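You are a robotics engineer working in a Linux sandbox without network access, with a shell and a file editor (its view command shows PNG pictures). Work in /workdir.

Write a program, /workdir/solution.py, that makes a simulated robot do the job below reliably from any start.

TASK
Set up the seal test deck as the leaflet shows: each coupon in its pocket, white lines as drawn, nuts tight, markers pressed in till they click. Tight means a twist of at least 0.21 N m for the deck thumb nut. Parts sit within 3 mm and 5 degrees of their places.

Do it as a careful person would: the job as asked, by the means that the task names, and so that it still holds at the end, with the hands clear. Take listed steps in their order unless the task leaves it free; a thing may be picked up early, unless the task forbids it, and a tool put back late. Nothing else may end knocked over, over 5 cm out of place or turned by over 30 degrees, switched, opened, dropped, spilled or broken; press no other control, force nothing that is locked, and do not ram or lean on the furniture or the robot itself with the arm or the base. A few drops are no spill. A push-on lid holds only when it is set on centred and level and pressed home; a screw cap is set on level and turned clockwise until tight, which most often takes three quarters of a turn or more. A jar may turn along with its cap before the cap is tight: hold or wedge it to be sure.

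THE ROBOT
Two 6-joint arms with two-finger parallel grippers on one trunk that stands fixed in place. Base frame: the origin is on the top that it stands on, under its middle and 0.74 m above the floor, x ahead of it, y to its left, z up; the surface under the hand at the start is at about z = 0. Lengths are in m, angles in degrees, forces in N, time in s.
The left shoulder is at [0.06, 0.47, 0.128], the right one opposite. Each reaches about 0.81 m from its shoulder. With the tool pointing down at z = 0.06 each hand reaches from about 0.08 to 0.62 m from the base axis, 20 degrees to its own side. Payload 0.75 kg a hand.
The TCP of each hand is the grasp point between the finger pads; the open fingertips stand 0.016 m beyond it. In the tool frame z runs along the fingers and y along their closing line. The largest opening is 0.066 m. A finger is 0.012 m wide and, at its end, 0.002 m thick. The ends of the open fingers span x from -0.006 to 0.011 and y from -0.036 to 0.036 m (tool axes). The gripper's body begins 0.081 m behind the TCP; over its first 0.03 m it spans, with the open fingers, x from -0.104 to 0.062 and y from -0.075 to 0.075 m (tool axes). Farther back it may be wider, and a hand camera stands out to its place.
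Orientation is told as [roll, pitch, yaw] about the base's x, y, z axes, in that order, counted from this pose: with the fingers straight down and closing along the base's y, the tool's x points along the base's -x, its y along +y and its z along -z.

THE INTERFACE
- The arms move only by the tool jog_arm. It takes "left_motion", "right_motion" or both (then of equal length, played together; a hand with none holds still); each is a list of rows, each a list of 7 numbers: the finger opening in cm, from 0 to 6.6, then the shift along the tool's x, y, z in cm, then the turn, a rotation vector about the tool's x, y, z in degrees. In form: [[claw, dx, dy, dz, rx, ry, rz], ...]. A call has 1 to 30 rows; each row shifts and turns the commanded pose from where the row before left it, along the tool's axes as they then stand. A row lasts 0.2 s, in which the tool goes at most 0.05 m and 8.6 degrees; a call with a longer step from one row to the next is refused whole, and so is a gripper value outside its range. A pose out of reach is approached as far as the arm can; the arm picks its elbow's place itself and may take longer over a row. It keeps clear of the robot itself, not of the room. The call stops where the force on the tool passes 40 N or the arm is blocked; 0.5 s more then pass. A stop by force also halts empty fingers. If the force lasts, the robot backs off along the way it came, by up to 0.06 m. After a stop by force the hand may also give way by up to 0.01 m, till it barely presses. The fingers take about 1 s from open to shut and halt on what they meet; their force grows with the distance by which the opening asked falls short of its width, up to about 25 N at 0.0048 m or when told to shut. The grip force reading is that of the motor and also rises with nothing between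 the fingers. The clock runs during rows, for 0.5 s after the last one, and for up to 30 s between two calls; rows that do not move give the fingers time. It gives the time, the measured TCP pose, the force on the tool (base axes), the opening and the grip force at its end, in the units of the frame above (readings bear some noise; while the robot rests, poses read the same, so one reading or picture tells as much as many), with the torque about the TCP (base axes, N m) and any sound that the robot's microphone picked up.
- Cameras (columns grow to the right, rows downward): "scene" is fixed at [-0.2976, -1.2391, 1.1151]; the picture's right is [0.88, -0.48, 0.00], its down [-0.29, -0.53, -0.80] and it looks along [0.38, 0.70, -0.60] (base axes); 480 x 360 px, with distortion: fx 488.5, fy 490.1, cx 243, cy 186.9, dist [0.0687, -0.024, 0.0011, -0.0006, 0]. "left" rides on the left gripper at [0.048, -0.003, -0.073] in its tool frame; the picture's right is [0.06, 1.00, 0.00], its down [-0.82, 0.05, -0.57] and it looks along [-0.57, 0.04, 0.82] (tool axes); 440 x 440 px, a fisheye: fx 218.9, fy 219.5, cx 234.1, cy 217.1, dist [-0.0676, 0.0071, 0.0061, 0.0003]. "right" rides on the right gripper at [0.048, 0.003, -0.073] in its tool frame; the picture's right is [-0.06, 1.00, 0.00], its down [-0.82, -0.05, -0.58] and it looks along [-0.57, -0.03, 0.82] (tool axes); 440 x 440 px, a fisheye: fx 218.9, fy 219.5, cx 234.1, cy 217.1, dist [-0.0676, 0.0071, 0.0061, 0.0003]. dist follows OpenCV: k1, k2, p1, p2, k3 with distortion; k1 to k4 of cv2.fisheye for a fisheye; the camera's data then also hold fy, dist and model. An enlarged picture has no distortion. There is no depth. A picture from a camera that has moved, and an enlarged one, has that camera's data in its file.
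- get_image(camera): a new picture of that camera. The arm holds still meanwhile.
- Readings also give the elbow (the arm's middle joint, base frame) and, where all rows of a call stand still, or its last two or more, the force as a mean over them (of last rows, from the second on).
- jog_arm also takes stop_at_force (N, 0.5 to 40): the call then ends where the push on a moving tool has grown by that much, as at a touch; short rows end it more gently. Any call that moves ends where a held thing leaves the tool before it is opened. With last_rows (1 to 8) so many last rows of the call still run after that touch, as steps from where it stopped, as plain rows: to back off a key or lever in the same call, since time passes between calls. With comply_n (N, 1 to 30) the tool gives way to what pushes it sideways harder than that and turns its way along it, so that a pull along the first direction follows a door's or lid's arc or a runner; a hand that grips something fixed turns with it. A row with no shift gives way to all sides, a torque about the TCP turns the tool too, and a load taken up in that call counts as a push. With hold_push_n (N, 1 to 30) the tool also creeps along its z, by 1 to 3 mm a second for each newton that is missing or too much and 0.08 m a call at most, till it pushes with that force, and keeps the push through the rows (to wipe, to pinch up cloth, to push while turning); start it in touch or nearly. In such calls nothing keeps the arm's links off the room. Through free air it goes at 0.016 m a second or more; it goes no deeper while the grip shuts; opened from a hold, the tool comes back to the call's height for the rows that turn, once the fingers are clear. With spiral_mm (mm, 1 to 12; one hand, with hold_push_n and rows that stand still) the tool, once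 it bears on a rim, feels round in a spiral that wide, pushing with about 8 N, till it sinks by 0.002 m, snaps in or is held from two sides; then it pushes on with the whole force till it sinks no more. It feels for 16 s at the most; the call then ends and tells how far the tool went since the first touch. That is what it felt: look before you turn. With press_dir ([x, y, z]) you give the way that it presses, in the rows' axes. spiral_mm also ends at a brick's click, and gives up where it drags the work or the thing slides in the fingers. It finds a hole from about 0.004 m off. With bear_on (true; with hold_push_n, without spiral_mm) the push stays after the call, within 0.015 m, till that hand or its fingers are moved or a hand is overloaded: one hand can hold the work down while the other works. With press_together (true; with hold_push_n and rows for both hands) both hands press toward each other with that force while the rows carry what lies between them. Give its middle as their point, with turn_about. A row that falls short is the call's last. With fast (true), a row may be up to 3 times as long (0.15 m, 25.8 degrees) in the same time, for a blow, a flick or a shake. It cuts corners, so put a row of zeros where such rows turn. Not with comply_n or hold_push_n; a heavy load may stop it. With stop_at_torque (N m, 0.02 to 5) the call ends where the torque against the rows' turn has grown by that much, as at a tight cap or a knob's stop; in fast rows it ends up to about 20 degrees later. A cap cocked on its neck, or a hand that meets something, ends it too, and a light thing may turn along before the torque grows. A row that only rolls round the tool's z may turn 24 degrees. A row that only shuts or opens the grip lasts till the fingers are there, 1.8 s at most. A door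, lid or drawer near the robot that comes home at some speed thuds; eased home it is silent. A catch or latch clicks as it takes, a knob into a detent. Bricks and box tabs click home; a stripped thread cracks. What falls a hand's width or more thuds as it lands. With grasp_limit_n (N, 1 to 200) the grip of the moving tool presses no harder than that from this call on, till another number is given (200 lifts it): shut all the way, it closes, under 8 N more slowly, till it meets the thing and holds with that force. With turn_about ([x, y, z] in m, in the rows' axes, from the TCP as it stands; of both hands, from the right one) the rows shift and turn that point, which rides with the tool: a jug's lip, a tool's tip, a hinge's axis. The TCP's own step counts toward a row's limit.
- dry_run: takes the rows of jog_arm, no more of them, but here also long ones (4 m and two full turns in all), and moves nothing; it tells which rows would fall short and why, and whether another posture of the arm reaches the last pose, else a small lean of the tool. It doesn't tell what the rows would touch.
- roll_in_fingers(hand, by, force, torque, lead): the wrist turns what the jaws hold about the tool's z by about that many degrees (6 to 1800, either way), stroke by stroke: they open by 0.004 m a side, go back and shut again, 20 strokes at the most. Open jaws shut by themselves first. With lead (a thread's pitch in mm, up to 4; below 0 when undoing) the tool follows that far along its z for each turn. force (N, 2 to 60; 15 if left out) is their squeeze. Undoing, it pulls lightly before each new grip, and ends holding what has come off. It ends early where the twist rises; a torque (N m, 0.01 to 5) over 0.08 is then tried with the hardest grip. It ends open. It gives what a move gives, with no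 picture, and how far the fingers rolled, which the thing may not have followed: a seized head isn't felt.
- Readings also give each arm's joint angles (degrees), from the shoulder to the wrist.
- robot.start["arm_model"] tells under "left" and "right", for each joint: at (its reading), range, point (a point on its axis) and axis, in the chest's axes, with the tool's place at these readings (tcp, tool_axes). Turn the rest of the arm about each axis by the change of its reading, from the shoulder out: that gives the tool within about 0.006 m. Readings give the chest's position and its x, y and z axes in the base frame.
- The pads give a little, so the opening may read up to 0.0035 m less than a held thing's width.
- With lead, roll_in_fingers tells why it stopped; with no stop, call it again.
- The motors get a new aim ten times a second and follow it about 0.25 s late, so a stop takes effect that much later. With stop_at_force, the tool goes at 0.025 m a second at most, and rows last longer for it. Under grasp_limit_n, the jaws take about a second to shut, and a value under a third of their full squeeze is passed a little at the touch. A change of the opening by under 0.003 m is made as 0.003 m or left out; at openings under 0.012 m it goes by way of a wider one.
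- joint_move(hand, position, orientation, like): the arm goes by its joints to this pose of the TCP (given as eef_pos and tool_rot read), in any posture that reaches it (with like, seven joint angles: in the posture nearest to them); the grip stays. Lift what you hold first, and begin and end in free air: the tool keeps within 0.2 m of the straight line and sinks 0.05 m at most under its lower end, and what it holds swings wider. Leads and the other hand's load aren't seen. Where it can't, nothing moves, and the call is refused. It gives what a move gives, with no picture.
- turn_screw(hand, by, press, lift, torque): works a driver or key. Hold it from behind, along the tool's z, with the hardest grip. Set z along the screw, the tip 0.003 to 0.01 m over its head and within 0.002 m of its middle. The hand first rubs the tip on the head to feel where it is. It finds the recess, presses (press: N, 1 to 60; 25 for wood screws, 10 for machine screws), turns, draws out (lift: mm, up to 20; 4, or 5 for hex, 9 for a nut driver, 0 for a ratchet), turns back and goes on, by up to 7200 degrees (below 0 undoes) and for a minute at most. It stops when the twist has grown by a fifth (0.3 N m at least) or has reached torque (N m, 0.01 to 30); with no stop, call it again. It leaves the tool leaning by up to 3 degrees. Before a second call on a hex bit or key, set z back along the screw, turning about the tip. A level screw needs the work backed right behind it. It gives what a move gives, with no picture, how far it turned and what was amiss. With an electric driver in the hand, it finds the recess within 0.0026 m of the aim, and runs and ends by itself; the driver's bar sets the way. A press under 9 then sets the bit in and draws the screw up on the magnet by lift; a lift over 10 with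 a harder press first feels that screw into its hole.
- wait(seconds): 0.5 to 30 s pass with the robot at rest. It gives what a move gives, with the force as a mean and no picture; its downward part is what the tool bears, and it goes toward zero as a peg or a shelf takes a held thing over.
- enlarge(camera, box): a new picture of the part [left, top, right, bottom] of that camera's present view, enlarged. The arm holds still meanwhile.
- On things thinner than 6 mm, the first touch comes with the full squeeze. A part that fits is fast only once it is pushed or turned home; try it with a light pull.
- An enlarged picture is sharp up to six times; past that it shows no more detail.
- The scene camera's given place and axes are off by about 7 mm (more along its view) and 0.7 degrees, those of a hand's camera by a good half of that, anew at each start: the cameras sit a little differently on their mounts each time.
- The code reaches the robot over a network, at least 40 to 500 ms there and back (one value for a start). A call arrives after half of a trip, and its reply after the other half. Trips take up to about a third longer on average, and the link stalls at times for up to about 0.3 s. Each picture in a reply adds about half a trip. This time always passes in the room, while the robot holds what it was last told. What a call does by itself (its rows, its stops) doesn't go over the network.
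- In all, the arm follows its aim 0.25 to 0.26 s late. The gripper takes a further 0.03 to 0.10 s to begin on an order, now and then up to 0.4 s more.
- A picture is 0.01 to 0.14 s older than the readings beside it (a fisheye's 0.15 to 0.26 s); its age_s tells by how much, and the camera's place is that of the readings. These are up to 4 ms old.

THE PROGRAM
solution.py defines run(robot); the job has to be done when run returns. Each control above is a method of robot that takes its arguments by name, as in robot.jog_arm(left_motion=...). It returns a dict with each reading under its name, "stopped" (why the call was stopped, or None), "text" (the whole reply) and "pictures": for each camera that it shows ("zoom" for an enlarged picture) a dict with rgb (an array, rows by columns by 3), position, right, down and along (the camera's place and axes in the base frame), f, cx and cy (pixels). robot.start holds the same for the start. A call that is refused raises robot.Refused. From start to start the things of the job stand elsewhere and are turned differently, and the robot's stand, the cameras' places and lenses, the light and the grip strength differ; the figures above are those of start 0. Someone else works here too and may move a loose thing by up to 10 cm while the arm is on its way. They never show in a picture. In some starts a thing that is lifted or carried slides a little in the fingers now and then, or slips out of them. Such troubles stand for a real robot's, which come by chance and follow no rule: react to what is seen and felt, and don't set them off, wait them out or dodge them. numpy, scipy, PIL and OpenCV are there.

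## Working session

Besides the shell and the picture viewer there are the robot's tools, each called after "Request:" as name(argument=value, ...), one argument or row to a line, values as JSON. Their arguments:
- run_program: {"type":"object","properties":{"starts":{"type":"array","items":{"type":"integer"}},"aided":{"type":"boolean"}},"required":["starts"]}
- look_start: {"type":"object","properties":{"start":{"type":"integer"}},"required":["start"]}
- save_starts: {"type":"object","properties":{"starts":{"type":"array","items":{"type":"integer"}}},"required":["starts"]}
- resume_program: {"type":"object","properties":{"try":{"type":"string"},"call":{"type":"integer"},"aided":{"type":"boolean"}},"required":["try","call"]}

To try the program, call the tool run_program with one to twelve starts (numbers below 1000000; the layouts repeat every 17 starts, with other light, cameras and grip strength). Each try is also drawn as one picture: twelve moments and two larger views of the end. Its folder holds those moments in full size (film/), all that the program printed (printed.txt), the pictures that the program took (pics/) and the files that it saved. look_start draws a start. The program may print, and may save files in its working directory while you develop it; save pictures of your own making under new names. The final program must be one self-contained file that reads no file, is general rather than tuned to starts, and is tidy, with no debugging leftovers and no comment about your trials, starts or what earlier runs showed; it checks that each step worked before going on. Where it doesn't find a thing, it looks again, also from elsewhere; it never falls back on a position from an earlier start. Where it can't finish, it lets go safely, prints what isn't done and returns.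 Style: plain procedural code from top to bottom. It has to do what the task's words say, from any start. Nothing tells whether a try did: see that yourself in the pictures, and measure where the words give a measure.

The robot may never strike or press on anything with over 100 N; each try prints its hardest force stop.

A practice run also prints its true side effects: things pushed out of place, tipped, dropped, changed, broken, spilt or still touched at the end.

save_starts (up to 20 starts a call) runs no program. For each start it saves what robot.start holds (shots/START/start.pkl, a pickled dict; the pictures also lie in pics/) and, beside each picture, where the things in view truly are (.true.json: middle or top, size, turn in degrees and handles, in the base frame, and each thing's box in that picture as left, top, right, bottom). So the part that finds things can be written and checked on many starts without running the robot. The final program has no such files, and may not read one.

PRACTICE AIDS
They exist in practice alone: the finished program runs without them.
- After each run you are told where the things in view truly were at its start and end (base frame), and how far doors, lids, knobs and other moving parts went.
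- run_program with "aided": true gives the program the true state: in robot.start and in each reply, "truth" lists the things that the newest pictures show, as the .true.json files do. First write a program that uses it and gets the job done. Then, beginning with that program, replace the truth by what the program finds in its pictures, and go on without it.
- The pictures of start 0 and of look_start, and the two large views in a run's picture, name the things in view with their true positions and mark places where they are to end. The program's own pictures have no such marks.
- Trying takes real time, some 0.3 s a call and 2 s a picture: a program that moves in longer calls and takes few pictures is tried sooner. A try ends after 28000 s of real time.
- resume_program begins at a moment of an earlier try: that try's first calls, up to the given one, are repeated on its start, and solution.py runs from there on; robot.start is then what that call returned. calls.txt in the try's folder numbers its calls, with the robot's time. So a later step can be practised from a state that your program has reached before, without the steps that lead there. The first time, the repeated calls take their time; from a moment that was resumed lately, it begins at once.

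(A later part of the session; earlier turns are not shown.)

View /workdir/v/a.png

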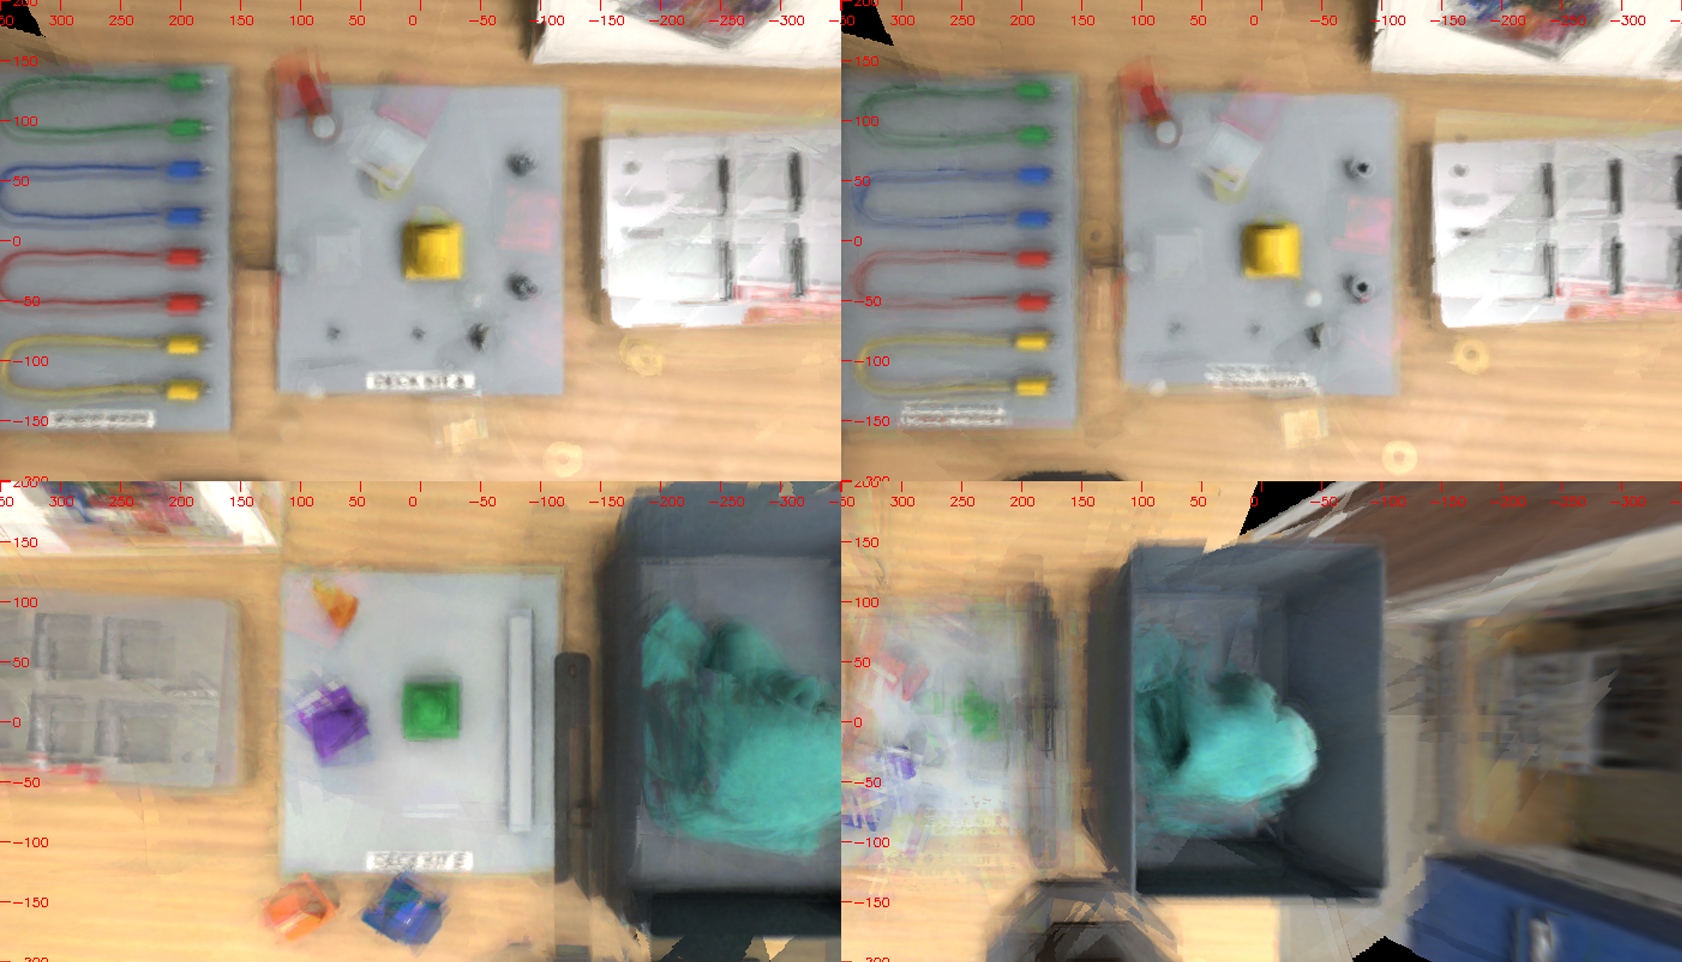

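```bash
cd /workdir && wc -l src/*.py *.py && cat src/a_geom.py src/z_dev.py src/b_shapes.py
```

```text
   81 src/a_geom.py
  103 src/b_shapes.py
  161 src/c_vision.py
  164 src/d_arm.py
   82 src/e_ways.py
  140 src/f_calib.py
   55 src/x_collect.py
   23 src/x_sysid.py
   33 src/z_dev.py
   21 an1.py
   14 an2.py
   30 an3.py
   11 build.py
   21 cov.py
   44 data.py
   32 dev.py
   14 mont.py
   14 plot.py
    5 showlog.py
  826 solution.py
 1874 total
import cv2
import numpy as np
from scipy.spatial import ConvexHull
from scipy.spatial.transform import Rotation

HANDS = ("left", "right")
EX, EY, EZ = np.eye(3)
TOOL_DOWN = np.diag([-1.0, 1.0, -1.0])
MM = 0.001


# ---------------------------------------------------------------- poses

def unit(v):
    v = np.asarray(v, float)
    return v / np.maximum(np.linalg.norm(v, axis=-1, keepdims=True), 1e-12)


def expm(w):
    return cv2.Rodrigues(np.asarray(w, float).reshape(3, 1))[0]


def logm(R):
    return cv2.Rodrigues(np.ascontiguousarray(R))[0].ravel()


def rot(axis, degrees):
    return expm(np.multiply(axis, np.radians(degrees) / np.linalg.norm(axis)))


def pose(R=np.eye(3), p=(0, 0, 0)):
    T = np.eye(4)
    T[:3, :3], T[:3, 3] = R, p
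    return T


def inv(T):
    return pose(T[:3, :3].T, -T[:3, :3].T @ T[:3, 3])


def apply(T, points):
    return np.asarray(points) @ T[:3, :3].T + T[:3, 3]


def shifted(T, d):
    return pose(T[:3, :3], T[:3, 3] + d)


def nudged(T, d):
    """T shifted by d[:3] and turned about its own origin by the rotation vector d[3:]."""
    return pose(expm(d[3:]) @ T[:3, :3], T[:3, 3] + d[:3])


def gap(A, B):
    """The nudge that takes A to B."""
    return np.r_[B[:3, 3] - A[:3, 3], logm(B[:3, :3] @ A[:3, :3].T)]


def angle(a, b):
    return np.degrees(np.arccos(np.clip(unit(a) @ unit(b), -1, 1)))


def swing(a, b):
    """The smallest rotation that takes direction a to direction b."""
    axis = np.cross(a, b)
    if np.linalg.norm(axis) < 1e-9:
        axis = np.cross(a, [0.3, 0.5, 0.8])
    return rot(axis, angle(a, b))


def heading(v):
    return np.degrees(np.arctan2(v[1], v[0]))


def wrap(degrees, period=360):
    return (degrees + period / 2) % period - period / 2


def tool_axes(yaw, lean=0.0):
    """Fingers down with the camera looking toward yaw; a positive lean points them that way too."""
    return rot(EZ, yaw) @ rot(EY, -lean) @ TOOL_DOWN
from a_geom import *
import pickle, time
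DEV = dict(n=0, calls=0, t=0.0, rec=[], f=None, t0=time.time(), quiet=False)
def log(*a, level=1):
    if DEV["quiet"]: return
    if DEV["f"] is None: DEV["f"] = open("log.txt", "w")
    print("[%d %.0fs p%d]" % (DEV["calls"], DEV["t"], DEV["n"]), *a, file=DEV["f"], flush=True)
def remarks(reply):
    return [l for l in reply["text"].split("\n") if not l.startswith(("t:", "left_", "right_", "chest", "left joints", "right joints"))]
def keep(kind, **k):
    if DEV["quiet"]: return
    with open("rec.pkl", "ab") as f: pickle.dump(dict(kind=kind, n=DEV["n"], call=DEV["calls"], **k), f)
def tag(pic, arm):
    keep("pic", id=pic["id"], hand=arm["hand"], T=pic["T"], q=pic["q"], tool=tool(arm), width=arm["width"], f=pic["f"], c=pic["c"], k=pic["k"])
def seen(name, T, pics, score):
    keep("seen", name=name, T=T, ids=[p["id"] for p in pics], score=score)
class Spy:
    def __init__(self, robot):
        self.r, self.start, self.Refused = robot, robot.start, robot.Refused
    def __getattr__(self, name):
        def call(**k):
            reply = getattr(self.r, name)(**k)
            DEV["calls"] += 1
            DEV["t"] = reply.get("t", DEV["t"])
            for p in (reply.get("pictures") or {}).values():
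                DEV["n"] += 1
                p["id"] = DEV["n"]
            if name not in ("get_image", "enlarge"):
                keep("call", name=name, args=k, reply={a: b for a, b in reply.items() if a != "pictures"})
                if name != "dry_run" and remarks(reply): log("   >", name, remarks(reply))
            elif reply.get("truth"): keep("truth", truth=reply["truth"])
            return reply
        return call
from z_dev import *
# ---------------------------------------------------------------- shapes (mm)

def prism(outline, z0, z1):
    return np.array([(x, y, z) for x, y in outline for z in (z0, z1)], float)


def rect(hx, hy, z, x=0, y=0):
    return [(x - hx, y - hy, z), (x + hx, y - hy, z), (x + hx, y + hy, z), (x - hx, y + hy, z)]


def box(hx, hy, z0, z1, x=0, y=0):
    return np.array(rect(hx, hy, z0, x, y) + rect(hx, hy, z1, x, y), float)


def extrude(profile, half):
    return np.array([(x, y, z) for x, z in profile for y in (-half, half)], float)


def lathe(profile, x=0, y=0, n=28):
    a = np.arange(n) * 2 * np.pi / n
    return np.vstack([np.c_[x + r * np.cos(a), y + r * np.sin(a), np.full(n, z)] for r, z in profile])


def arc(r, z, first, last, n=9):
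    return [(r * np.cos(a), z + r * np.sin(a)) for a in np.radians(np.linspace(first, last, n))]


def rounded(hx, hy, r):
    return [(sx * (hx - r) + x, sy * (hy - r) + y)
            for k, (sx, sy) in enumerate([(1, 1), (-1, 1), (-1, -1), (1, -1)]) for x, y in arc(r, 0, 90 * k, 90 * k + 90, 5)]


def strokes(a, b, n1, n2, sharp, spacing):
    """Samples of one edge: place, direction, the normals of its two faces, whether it is a crease, weight."""
    length = np.linalg.norm(b - a)
    n = max(1, int(round(length / spacing)))
    places = a + (np.arange(n)[:, None] + 0.5) / n * (b - a)
    return np.c_[places * MM, np.tile(np.r_[unit(b - a), n1, n2, sharp, length / n / spacing], (n, 1))]


def shape(solids, drawings=(), spacing=2.0, **more):
    """A model made of convex solids (lists of corners) and of closed lines drawn on them (corners, normal)."""
    edges, planes = [], []
    for corners in solids:
        hull = ConvexHull(corners)
        planes.append(np.unique(np.round(hull.equations, 6), axis=0) * [1, 1, 1, MM])
        for i, j in zip(*np.nonzero(hull.neighbors > np.arange(len(hull.neighbors))[:, None])):
            n1, n2 = hull.equations[i, :3], hull.equations[hull.neighbors[i, j], :3]
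            if n1 @ n2 < 0.99999:
                edges.append(strokes(*corners[np.delete(hull.simplices[i], j)], n1, n2, n1 @ n2 < 0.88, spacing))
    for corners, normal in drawings:
        corners = np.array(corners, float)
        edges += [strokes(a, b, normal, normal, True, spacing) for a, b in zip(corners, np.roll(corners, 1, 0))]
    return dict(edges=np.vstack(edges), planes=planes, solids=[s * MM for s in solids], **more)


def white_line(x0, z0, x1, z1):
    return [([(x0, -17, z0), (x1, -17, z1), (x1, 17, z1), (x0, 17, z0)], unit([z0 - z1, 0, x1 - x0]))]


def coupon(colour, turns, body, line=()):
    return shape([box(23, 23, 0.3, 7.3)] + body, line, kind="coupon", colour=colour, turns=turns)


def upright(profile):
    return extrude([(-17, 7.3), (17, 7.3)] + profile, 17)


def ring(r, z, normal, x=0, y=0):
    return lathe([(r, z)], x, y, 16), normal


MODELS = dict(
    ramp=coupon("red", 1, [upright([(17, 39.6), (-17, 19.75)])], white_line(12.5, 37.4, 16.5, 39.7)),
    dome=coupon("green", 4, [box(17, 17, 7.3, 19.3), lathe(arc(17, 19, 4, 89))]),
    barrel=coupon("yellow", 2, [upright(arc(17, 20, 0, 180, 15))], white_line(-2.25, 37.3, 2.25, 37.3)),
    step=coupon("purple", 1, [box(17, 17, 7.3, 23.6), box(8.5, 17, 23.6, 38, 8.5)], white_line(11.5, 38.3, 16.25, 38.3)),
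    flat=coupon("white", 4, [box(17, 17, 7.3, 30)]),
    groove=coupon("blue", 2, [extrude([(0, 7.3), (x, 7.3), (x, 36), (0, 22)], 17) for x in (17, -17)],
                  white_line(-2.2, 24.3, 2.2, 24.3)),
    ridge=coupon("orange", 2, [upright([(17, 24), (0, 38), (-17, 24)])], white_line(-2.2, 38.4, 2.2, 38.4)),
    cone=coupon("pink", 4, [box(17, 17, 7.3, 19.5), lathe([(17, 19.5), (3, 38)])]),
    nut=shape([lathe([(8.1, 0), (8.1, 16)]), lathe([(14.1, 16), (14.1, 27)])],
              [ring(4.3, 26.2, EZ), ring(5.2, 27, EZ), ring(4.3, 0.8, -EZ), ring(5.2, 0, -EZ)], 1.5,
              kind="nut", colour="brass", turns=0),
    marker=shape([lathe([(3, 0), (4, 1.5), (4, 7)], n=20), lathe([(7, 7), (7, 35), (3.3, 42)]), lathe(arc(9.5, 48.5, -89, 89, 15))],
                 (), 1.5, kind="marker", colour="black", turns=0),
    bar=shape([prism(rounded(157, 15, 6), 0, 12), box(24, 6, 12, 54)], [ring(5, 12, EZ, x) for x in (142, -142)], 3.0,
              kind="bar", colour="black", turns=2))

DECK_TOP, POCKET_FLOOR = 18, 10
POCKETS = [(x, y) for x in (34, -34) for y in (87, 29, -29, -87)]
STUDS = [(0, 142), (0, -142)]
MARKER_HOLES = [(54, 142), (-54, -142)]
LABEL_X = -69
DECK = shape([prism(rounded(78, 165, 6.5), 0, 17.7)] + [lathe([(4, 18), (4, 40), (3, 41)], x, y, 16) for x, y in STUDS],
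             [(rect(6, 55, 18.3, LABEL_X), EZ)]
             + [(rect(h, h, z, x, y), EZ) for x, y in POCKETS for h, z in ((24.6, DECK_TOP), (23.4, 16.8), (23.4, POCKET_FLOOR))]
             + [ring(r, z, EZ, x, y) for x, y in MARKER_HOLES for r, z in ((5.5, DECK_TOP), (4.5, 17))], 3.0, kind="deck")

# A finger in the tool frame, section by section: z, least and greatest x, inner and outer face from half the opening.
FINGER = np.array([[16, -1.5, 8.4, 0, 1.4], [-35.15, -19.4, 18.9, 4.84, 23.1], [-46, -30, 30, 5, 32], [-68, -22, 22, 0, 34]])
```

```bash
cd /workdir && cat src/c_vision.py src/d_arm.py
```

```text
from b_shapes import *
# ---------------------------------------------------------------- pictures

def camera_pose(p):
    return pose(Rotation.from_matrix(np.c_[p["right"], p["down"], p["along"]]).as_matrix(), p["position"])


def prepared(p):
    """A picture with its lens, its gradients and the mask of its usable pixels."""
    pic = dict(rgb=p["rgb"], f=np.array([p["f"], p.get("fy", p["f"])]), c=np.array([p["cx"], p["cy"]]),
               k=p["dist"] if p.get("model") == "fisheye" else None, T=camera_pose(p))
    pic["id"] = p.get("id")  #DEV
    img = cv2.GaussianBlur(np.log(pic["rgb"].astype(np.float32) + 20), (0, 0), 0.8)
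    pic["gx"], pic["gy"] = (cv2.Sobel(img, cv2.CV_32F, a, 1 - a, scale=1 / 8) for a in (1, 0))
    pic["free"] = np.full(img.shape[:2], pic["k"] is None, np.uint8)
    if pic["k"] is not None:
        cv2.circle(pic["free"], tuple(int(x) for x in pic["c"]), 218, 1, -1)
    pic["noise"] = float(np.percentile(np.linalg.norm(pic["gx"], axis=2)[pic["free"] > 0], 35))
    return pic


def project(pic, points):
    X = apply(inv(pic["T"]), points)
    if pic["k"] is None:
        return X[..., :2] / np.maximum(X[..., 2:], 1e-3) * pic["f"] + pic["c"]
    r = np.maximum(np.linalg.norm(X[..., :2], axis=-1, keepdims=True), 1e-9)
    t = np.minimum(np.arctan2(r, X[..., 2:]), 1.5)
    return X[..., :2] / r * t * np.polyval(np.r_[pic["k"][::-1], 1], t * t) * pic["f"] + pic["c"]


def rays(pic, uv):
    m = (np.asarray(uv, float) - pic["c"]) / pic["f"]
    if pic["k"] is not None:
        r = np.maximum(np.linalg.norm(m, axis=-1, keepdims=True), 1e-9)
        t = np.linspace(0, 1.5, 400)
        m = m / r * np.tan(np.interp(r, t * np.polyval(np.r_[pic["k"][::-1], 1], t * t), t))
    return unit(np.concatenate([m, np.ones_like(m[..., :1])], -1)) @ pic["T"][:3, :3].T


def on_plane(pic, uv, z):
    d = rays(pic, uv)
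    return pic["T"][:3, 3] + d * (z - pic["T"][2, 3]) / np.minimum(d[..., 2:], -1e-3)


def sample(img, uv):
    grid = uv.reshape(len(uv), -1, 2).astype(np.float32)
    return cv2.remap(img, grid[..., 0], grid[..., 1], cv2.INTER_LINEAR).reshape(uv.shape[:-1] + img.shape[2:])


def silhouette(pic, solids, T, grow=0):
    """Mask of the pixels that convex solids cover."""
    mask = np.zeros(pic["free"].shape, np.uint8)
    for corners in solids:
        outline = cv2.convexHull(np.round(project(pic, apply(T, corners)).clip(-5000, 5000) * 8).astype(np.int32))
        cv2.fillConvexPoly(mask, outline, 1, shift=3)
    return cv2.dilate(mask, np.ones((2 * grow + 1, 2 * grow + 1))) if grow else mask


def finger_section(z, opening, side):
    x0, x1, inner, outer = (np.interp(-z, -FINGER[:, 0], FINGER[:, k]) for k in range(1, 5))
    return [(x, side * (opening / 2 + y * MM) / MM, z) for x in np.linspace(x0, x1, 5) for y in (inner, outer)]


def mask_hand(pic, tool, opening):
    """Takes the fingers and their rail out of a picture's usable pixels."""
    levels = np.linspace(16, -68, 13)
    solids = [np.array(finger_section(a, opening, side) + finger_section(b, opening, side)) * MM
              for side in (1, -1) for a, b in zip(levels, levels[1:])]
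    solids += [box(21, 8, -80, -64, 0, y) * MM for y in range(-72, 73, 16)]
    ahead = [s for s in solids if apply(inv(pic["T"]) @ tool, s)[:, 2].min() > 0.004]
    pic["free"][silhouette(pic, ahead, tool, 2 + int(pic["f"][0] / 160)) > 0] = 0


def hidden(points, eye, planes, slack):
    """Which points lie behind or inside any of the convex solids, seen from eye."""
    out = np.zeros(len(points), bool)
    for eq in planes:
        a, b = points @ eq[:, :3].T + eq[:, 3] + slack, eq[:, :3] @ eye + eq[:, 3] + slack
        t = a / np.where(np.abs(a - b) < 1e-12, 1e-12, a - b)
        out |= np.where(a > b, t, 0).max(1).clip(0) < np.where(a <= b, t, 1).min(1).clip(None, 1)
    return out


def hidden_in_deck(points, eye):
    """Which points of the deck its top hides: those low in a pocket that aren't seen through the mouth."""
    x, y, _ = (points + (eye - points) * ((DECK_TOP * MM - points[:, 2:]) / (eye[2] - points[:, 2:]))).T / MM
    through = np.any([(np.abs(x - px) < 24.6) & (np.abs(y - py) < 24.6) for px, py in POCKETS], 0)
    return (np.abs(points[:, 2] - POCKET_FLOOR * MM) < 0.005) & ~through


def visible_edges(model, T, pic, cover=()):
    """The model's edge samples that show in a picture; cover lists (model, pose) of things that may hide them."""
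    E = model["edges"]
    eye = apply(inv(T), pic["T"][:3, 3])
    front = [((eye - E[:, :3]) * E[:, k:k + 3]).sum(1) > 0 for k in (6, 9)]
    E = E[np.where(E[:, 12] > 0, front[0] | front[1], front[0] != front[1])]
    if len(E):
        uv = project(pic, apply(T, E[:, :3]))
        E = E[(sample(pic["free"], uv) > 0) & (np.minimum(uv, pic["free"].shape[::-1] - uv).min(1) > 4)]
    if model is DECK:
        E = E[~hidden_in_deck(E[:, :3], eye) & ~hidden(E[:, :3], eye, model["planes"][1:], 0.0003)]
    else:
        E = E[~hidden(E[:, :3], eye, model["planes"], 0.0003)]
    for other, place in cover:
        E = E[~hidden(apply(inv(place) @ T, E[:, :3]), apply(inv(place), pic["T"][:3, 3]), other["planes"], -0.001)]
    return E


def edge_peaks(pic, uv, normal, reach):
    """Offsets and strengths of the picture's edges along each normal."""
    steps = np.arange(-reach, reach + 1.0)
    tangent = normal[:, ::-1] * [-1, 1]
    line = uv[:, None] + steps[None, :, None] * normal[:, None]
    gx, gy = (sum(sample(pic[g], line + k * tangent[:, None]) for k in (-1.5, 0, 1.5)) / 3 for g in ("gx", "gy"))
    nx, ny = normal[:, None, None, 0], normal[:, None, None, 1]
    across, along = np.linalg.norm(gx * nx + gy * ny, axis=2), np.linalg.norm(gy * nx - gx * ny, axis=2)
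    a, b, c = across[:, :-2], across[:, 1:-1], across[:, 2:]
    peak = (b > a) & (b >= c) & (sample(pic["free"], line)[:, 1:-1] > 0)
    offset = steps[1:-1] + np.where(peak, 0.5 * (a - c) / np.minimum(a - 2 * b + c, -1e-9), 0)
    strength = np.where(peak, b - 1.5 * along[:, 1:-1] - 1.5 * pic["noise"], 0).clip(0)
    best = np.argsort(-strength, 1)[:, :5]
    strength = np.take_along_axis(strength, best, 1)
    return np.take_along_axis(offset, best, 1), strength / (strength + 0.02)


def belief(mm, degrees):
    """Information matrix of a pose that is known to so many mm and degrees (one number, or one for each axis)."""
    return np.diag(np.r_[np.ones(3) * mm * MM, np.radians(np.ones(3) * degrees)] ** -2.0)


def fit(model, T, pics, widths, prior, cover=(), anchor=None):
    """Fits a model's edges to pictures, looking so many pixels wide in turn. Gives pose, score and information."""
    anchor = T if anchor is None else anchor
    score, H = 0.0, prior
    for width in widths:
        views = []
        for pic in pics:
            E = visible_edges(model, T, pic, cover)
            if len(E) > 5:
                P = apply(T, E[:, :3])
                uv = project(pic, P)
                D = np.stack([project(pic, P + 1e-5 * e) - uv for e in np.eye(3)], 2) / 1e-5
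                tangent = np.einsum("nij,nj->ni", D, E[:, 3:6] @ T[:3, :3].T)
                weight = E[:, 13] * np.linalg.norm(tangent, axis=1) / np.linalg.norm(D, axis=(1, 2)) * 1.41
                normal = unit(tangent)[:, ::-1] * [1, -1]
                g = np.einsum("ni,nij->nj", normal, D)
                views.append((pic, E[:, :3], uv, normal, weight, np.c_[g, np.cross(P - T[:3, 3], g)],
                              *edge_peaks(pic, uv, normal, int(2.5 * width + 3))))
        if not views:
            return T, 0.0, prior
        for _ in range(4):
            H, b, found, total = prior.copy(), prior @ gap(T, anchor), 0.0, 0.0
            for pic, P, uv, normal, weight, J, offset, strength in views:
                miss = offset - ((project(pic, apply(T, P)) - uv) * normal).sum(1)[:, None]
                like = strength * np.exp(-0.5 * (miss / width) ** 2)
                share = like ** 2 / ((like ** 2).sum(1, keepdims=True) + 0.03) * weight[:, None] / (4 * width ** 2)
                H += J.T @ (J * share.sum(1)[:, None])
                b += J.T @ (share * miss).sum(1)
                found, total = found + like.max(1) @ weight, total + weight.sum()
            T, score = nudged(T, np.linalg.solve(H, b)), found / (total + 5)
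    return T, score, H
from c_vision import *
# ---------------------------------------------------------------- the arms

UPPER_ARM, FOREARM, HAND_LENGTH, CROOK = 0.30594, 0.3, 0.1997, 11.31
FLANGE = np.array([[0.0, 0, 1], [0, 1, 0], [-1, 0, 0]])
JOINT_LOW, JOINT_HIGH = np.array([-170, -98, 26, -160, 12, -168]), np.array([170, 67, 160, 160, 122, 168])
OPEN = 0.066


def skeleton(arm, q):
    """Elbow, wrist and tool pose at the six joint angles q."""
    R = rot(EZ, q[0]) @ rot(EY, q[1] + CROOK)
    elbow = arm["shoulder"] + R[:, 2] * UPPER_ARM
    R = R @ rot(EY, q[2] - CROOK - 90)
    wrist = elbow + R[:, 0] * FOREARM
    R = R @ rot(EX, q[3]) @ rot(EY, q[4]) @ rot(EX, q[5])
    return elbow, wrist, pose(R @ FLANGE, wrist + R[:, 0] * HAND_LENGTH)


def fk(arm, q):
    return skeleton(arm, q)[2]


def ik(arm, T):
    """Joint angles for a tool pose; the arm is stretched toward a pose that lies beyond its reach."""
    w = T[:3, 3] - T[:3, 2] * HAND_LENGTH - arm["shoulder"]
    c = np.clip((w @ w - UPPER_ARM ** 2 - FOREARM ** 2) / (2 * UPPER_ARM * FOREARM), -1, 1)
    bend = np.arccos(c)
    lean = np.arctan2(np.hypot(w[0], w[1]), w[2]) - np.arctan2(FOREARM * np.sin(bend), UPPER_ARM + FOREARM * c)
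    W = (rot(EZ, heading(w)) @ rot(EY, np.degrees(lean + bend) - 90)).T @ T[:3, :3] @ FLANGE.T
    return np.r_[heading(w), np.degrees(lean) - CROOK, np.degrees(bend) + CROOK,
                 np.degrees([np.arctan2(W[1, 0], -W[2, 0]), np.arccos(np.clip(W[0, 0], -1, 1)), np.arctan2(W[0, 1], W[0, 2])])]


def joint_room(arm, T):
    """Degrees between the joints and their nearest limit at a true tool pose; negative out of reach."""
    q = ik(arm, T) - arm["offsets"]
    return min((q - JOINT_LOW).min(), (JOINT_HIGH - q).min())


def tool(arm):
    """Where the tool truly is."""
    return fk(arm, arm["q"] + arm["offsets"])


def read_pose(reply, hand):
    R = Rotation.from_euler("xyz", reply[hand + "_tool_rot"], degrees=True).as_matrix()
    return pose(R @ TOOL_DOWN, reply[hand + "_eef_pos"])


def take_readings(arm, reply):
    arm["q"] = ik(arm, read_pose(reply, arm["hand"]))
    arm["width"] = reply[arm["hand"] + "_gripper_width"]
    arm["force"] = np.array(reply[arm["hand"] + "_wrist_force"])
    return reply


def new_arm(robot, hand):
    side = 1 if hand == "left" else -1
    mount = inv(read_pose(robot.start, hand)) @ camera_pose(robot.start["pictures"][hand])
    arm = dict(robot=robot, hand=hand, side=side, shoulder=np.array([0.06, 0.47 * side, 0.128]), given_mount=mount,
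               mount=mount, offsets=np.zeros(6), slack=np.zeros(6), opening=OPEN, held=None)
    take_readings(arm, robot.start)
    return arm


def jog(arm, rows, **options):
    rows = [[float(x) for x in row] for row in rows]
    return take_readings(arm, arm["robot"].jog_arm(**{arm["hand"] + "_motion": rows}, **options))


def still(arm, count):
    return [[100 * arm["opening"]] + [0] * 6] * count


def step_row(arm, A, B):
    step = inv(A) @ B
    return np.r_[100 * arm["opening"], 100 * step[:3, 3], np.degrees(logm(step[:3, :3]))]


def paced(arm, way, speed):
    """Joint angles row by row along a way of joint angles, at so many m a row, eased in and out."""
    way = np.vstack([np.linspace(a, b, 2 + int(np.abs(b - a).max() / 4))[:-1] for a, b in zip(way, way[1:])] + [way[-1]])
    poses = [fk(arm, q) for q in way]
    steps = np.array([gap(A, B) for A, B in zip(poses, poses[1:])])
    effort = np.cumsum(np.max([np.linalg.norm(steps[:, :3], axis=1) / speed, np.linalg.norm(steps[:, 3:], axis=1) / 0.12,
                               np.abs(np.diff(way, axis=0)).max(1) / 9], 0) + 1e-9)
    count = int(effort[-1] + min(3, 1 + 4 * effort[-1]))
    pace = np.minimum(np.minimum(np.arange(1, count + 1) / 2, np.arange(count, 0, -1) / 3), 1)
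    marks = np.cumsum(pace) / pace.sum() * effort[-1]
    return np.array([np.interp(marks, np.r_[0, effort], column) for column in way.T]).T


def follow(arm, way, speed=0.035, **options):
    """Moves through true joint angles, leading each joint by its friction. Tells whether it got to the end."""
    first, lead = arm["q"], arm["slack"]
    reach = np.linalg.norm(skeleton(arm, way[-1])[1] - arm["shoulder"])
    friction = np.array([0.2, 1.1 * reach - 0.05, 0.22, 0.08, 0.1, 0.22])
    q, aim, rows = first, fk(arm, first + lead), []
    for goal in paced(arm, [first] + [q - arm["offsets"] for q in way], speed):
        lead = np.clip(lead + 6 * (goal - q), -friction, friction)
        rows.append(step_row(arm, aim, fk(arm, goal + lead)))
        q, aim = goal, fk(arm, goal + lead)
    rows += still(arm, 1)
    for k in range(0, len(rows), 30):
        reply = jog(arm, rows[k:k + 30], **options)
        if reply["stopped"] or "out of reach" in reply["text"]:
            log("  stop", arm["hand"], reply["stopped"], remarks(reply))  #DEV
            arm["slack"] = np.zeros(6)
            return False
    arm["slack"] = np.where(np.abs(q - first) > 3, lead, np.clip(q + lead - arm["q"], -friction, friction))
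    return True


def straight(arm, A, B):
    d = gap(A, B)
    return [ik(arm, nudged(A, d * s)) for s in np.linspace(0, 1, 2 + int(np.linalg.norm(d[:3]) / 0.01))[1:]]


def glide(arm, T, speed=0.02, **options):
    return follow(arm, straight(arm, tool(arm), T), speed, **options)


def settle(arm, T, mm=1.0, tries=5):
    """Corrects until the readings put the tool within so many mm of T. Small misses are partly scatter."""
    for left in range(tries, -1, -1):
        miss = gap(tool(arm), T)
        size = max(np.linalg.norm(miss[:3]) / MM, 1.5 * np.degrees(np.linalg.norm(miss[3:])))
        log("   settle", np.round(miss[:3] / MM, 1), np.round(np.degrees(miss[3:]), 2), level=2)  #DEV
        if size < mm or not left:
            return size < mm + 2.5
        if not glide(arm, nudged(tool(arm), miss * np.interp(size, (1, 5), (0.55, 0.95))), 0.01):
            return False


def set_fingers(arm, opening):
    arm["opening"] = float(np.clip(opening, 0, OPEN))
    return jog(arm, still(arm, 3))


def look(arm):
    """A picture of the hand's camera, with its true pose and the fingers masked."""
    pic = prepared(arm["robot"].get_image(camera=arm["hand"])["pictures"][arm["hand"]])
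    pic["q"] = arm["q"] = ik(arm, pic["T"] @ inv(arm["given_mount"]))
    pic["T"] = tool(arm) @ arm["mount"]
    mask_hand(pic, tool(arm), arm["width"])
    tag(pic, arm)  #DEV
    return pic


def enlarge(arm, wide, points, margin=0.008):
    """An enlarged picture of the points, which the wide picture was just taken of; None if they are out of view."""
    uv = project(wide, points)
    middle = (uv.min(0) + uv.max(0)) / 2
    half = max(37, np.ptp(uv, axis=0).max() / 2 + margin * wide["f"][0] / np.linalg.norm(points.mean(0) - wide["T"][:3, 3]))
    if np.linalg.norm(middle - wide["c"]) > 200 or half > 150:
        return None
    middle = np.clip(middle, half, 440 - half)
    reply = arm["robot"].enlarge(camera=arm["hand"], box=[float(x) for x in np.r_[middle - half, middle + half]])
    pic = prepared(reply["pictures"]["zoom"])
    pic["q"], pic["T"] = wide["q"], wide["T"] @ inv(fk(arm, wide["q"]) @ arm["given_mount"]) @ pic["T"]
    mask_hand(pic, tool(arm), arm["width"])
    tag(pic, arm)  #DEV
    return pic
```

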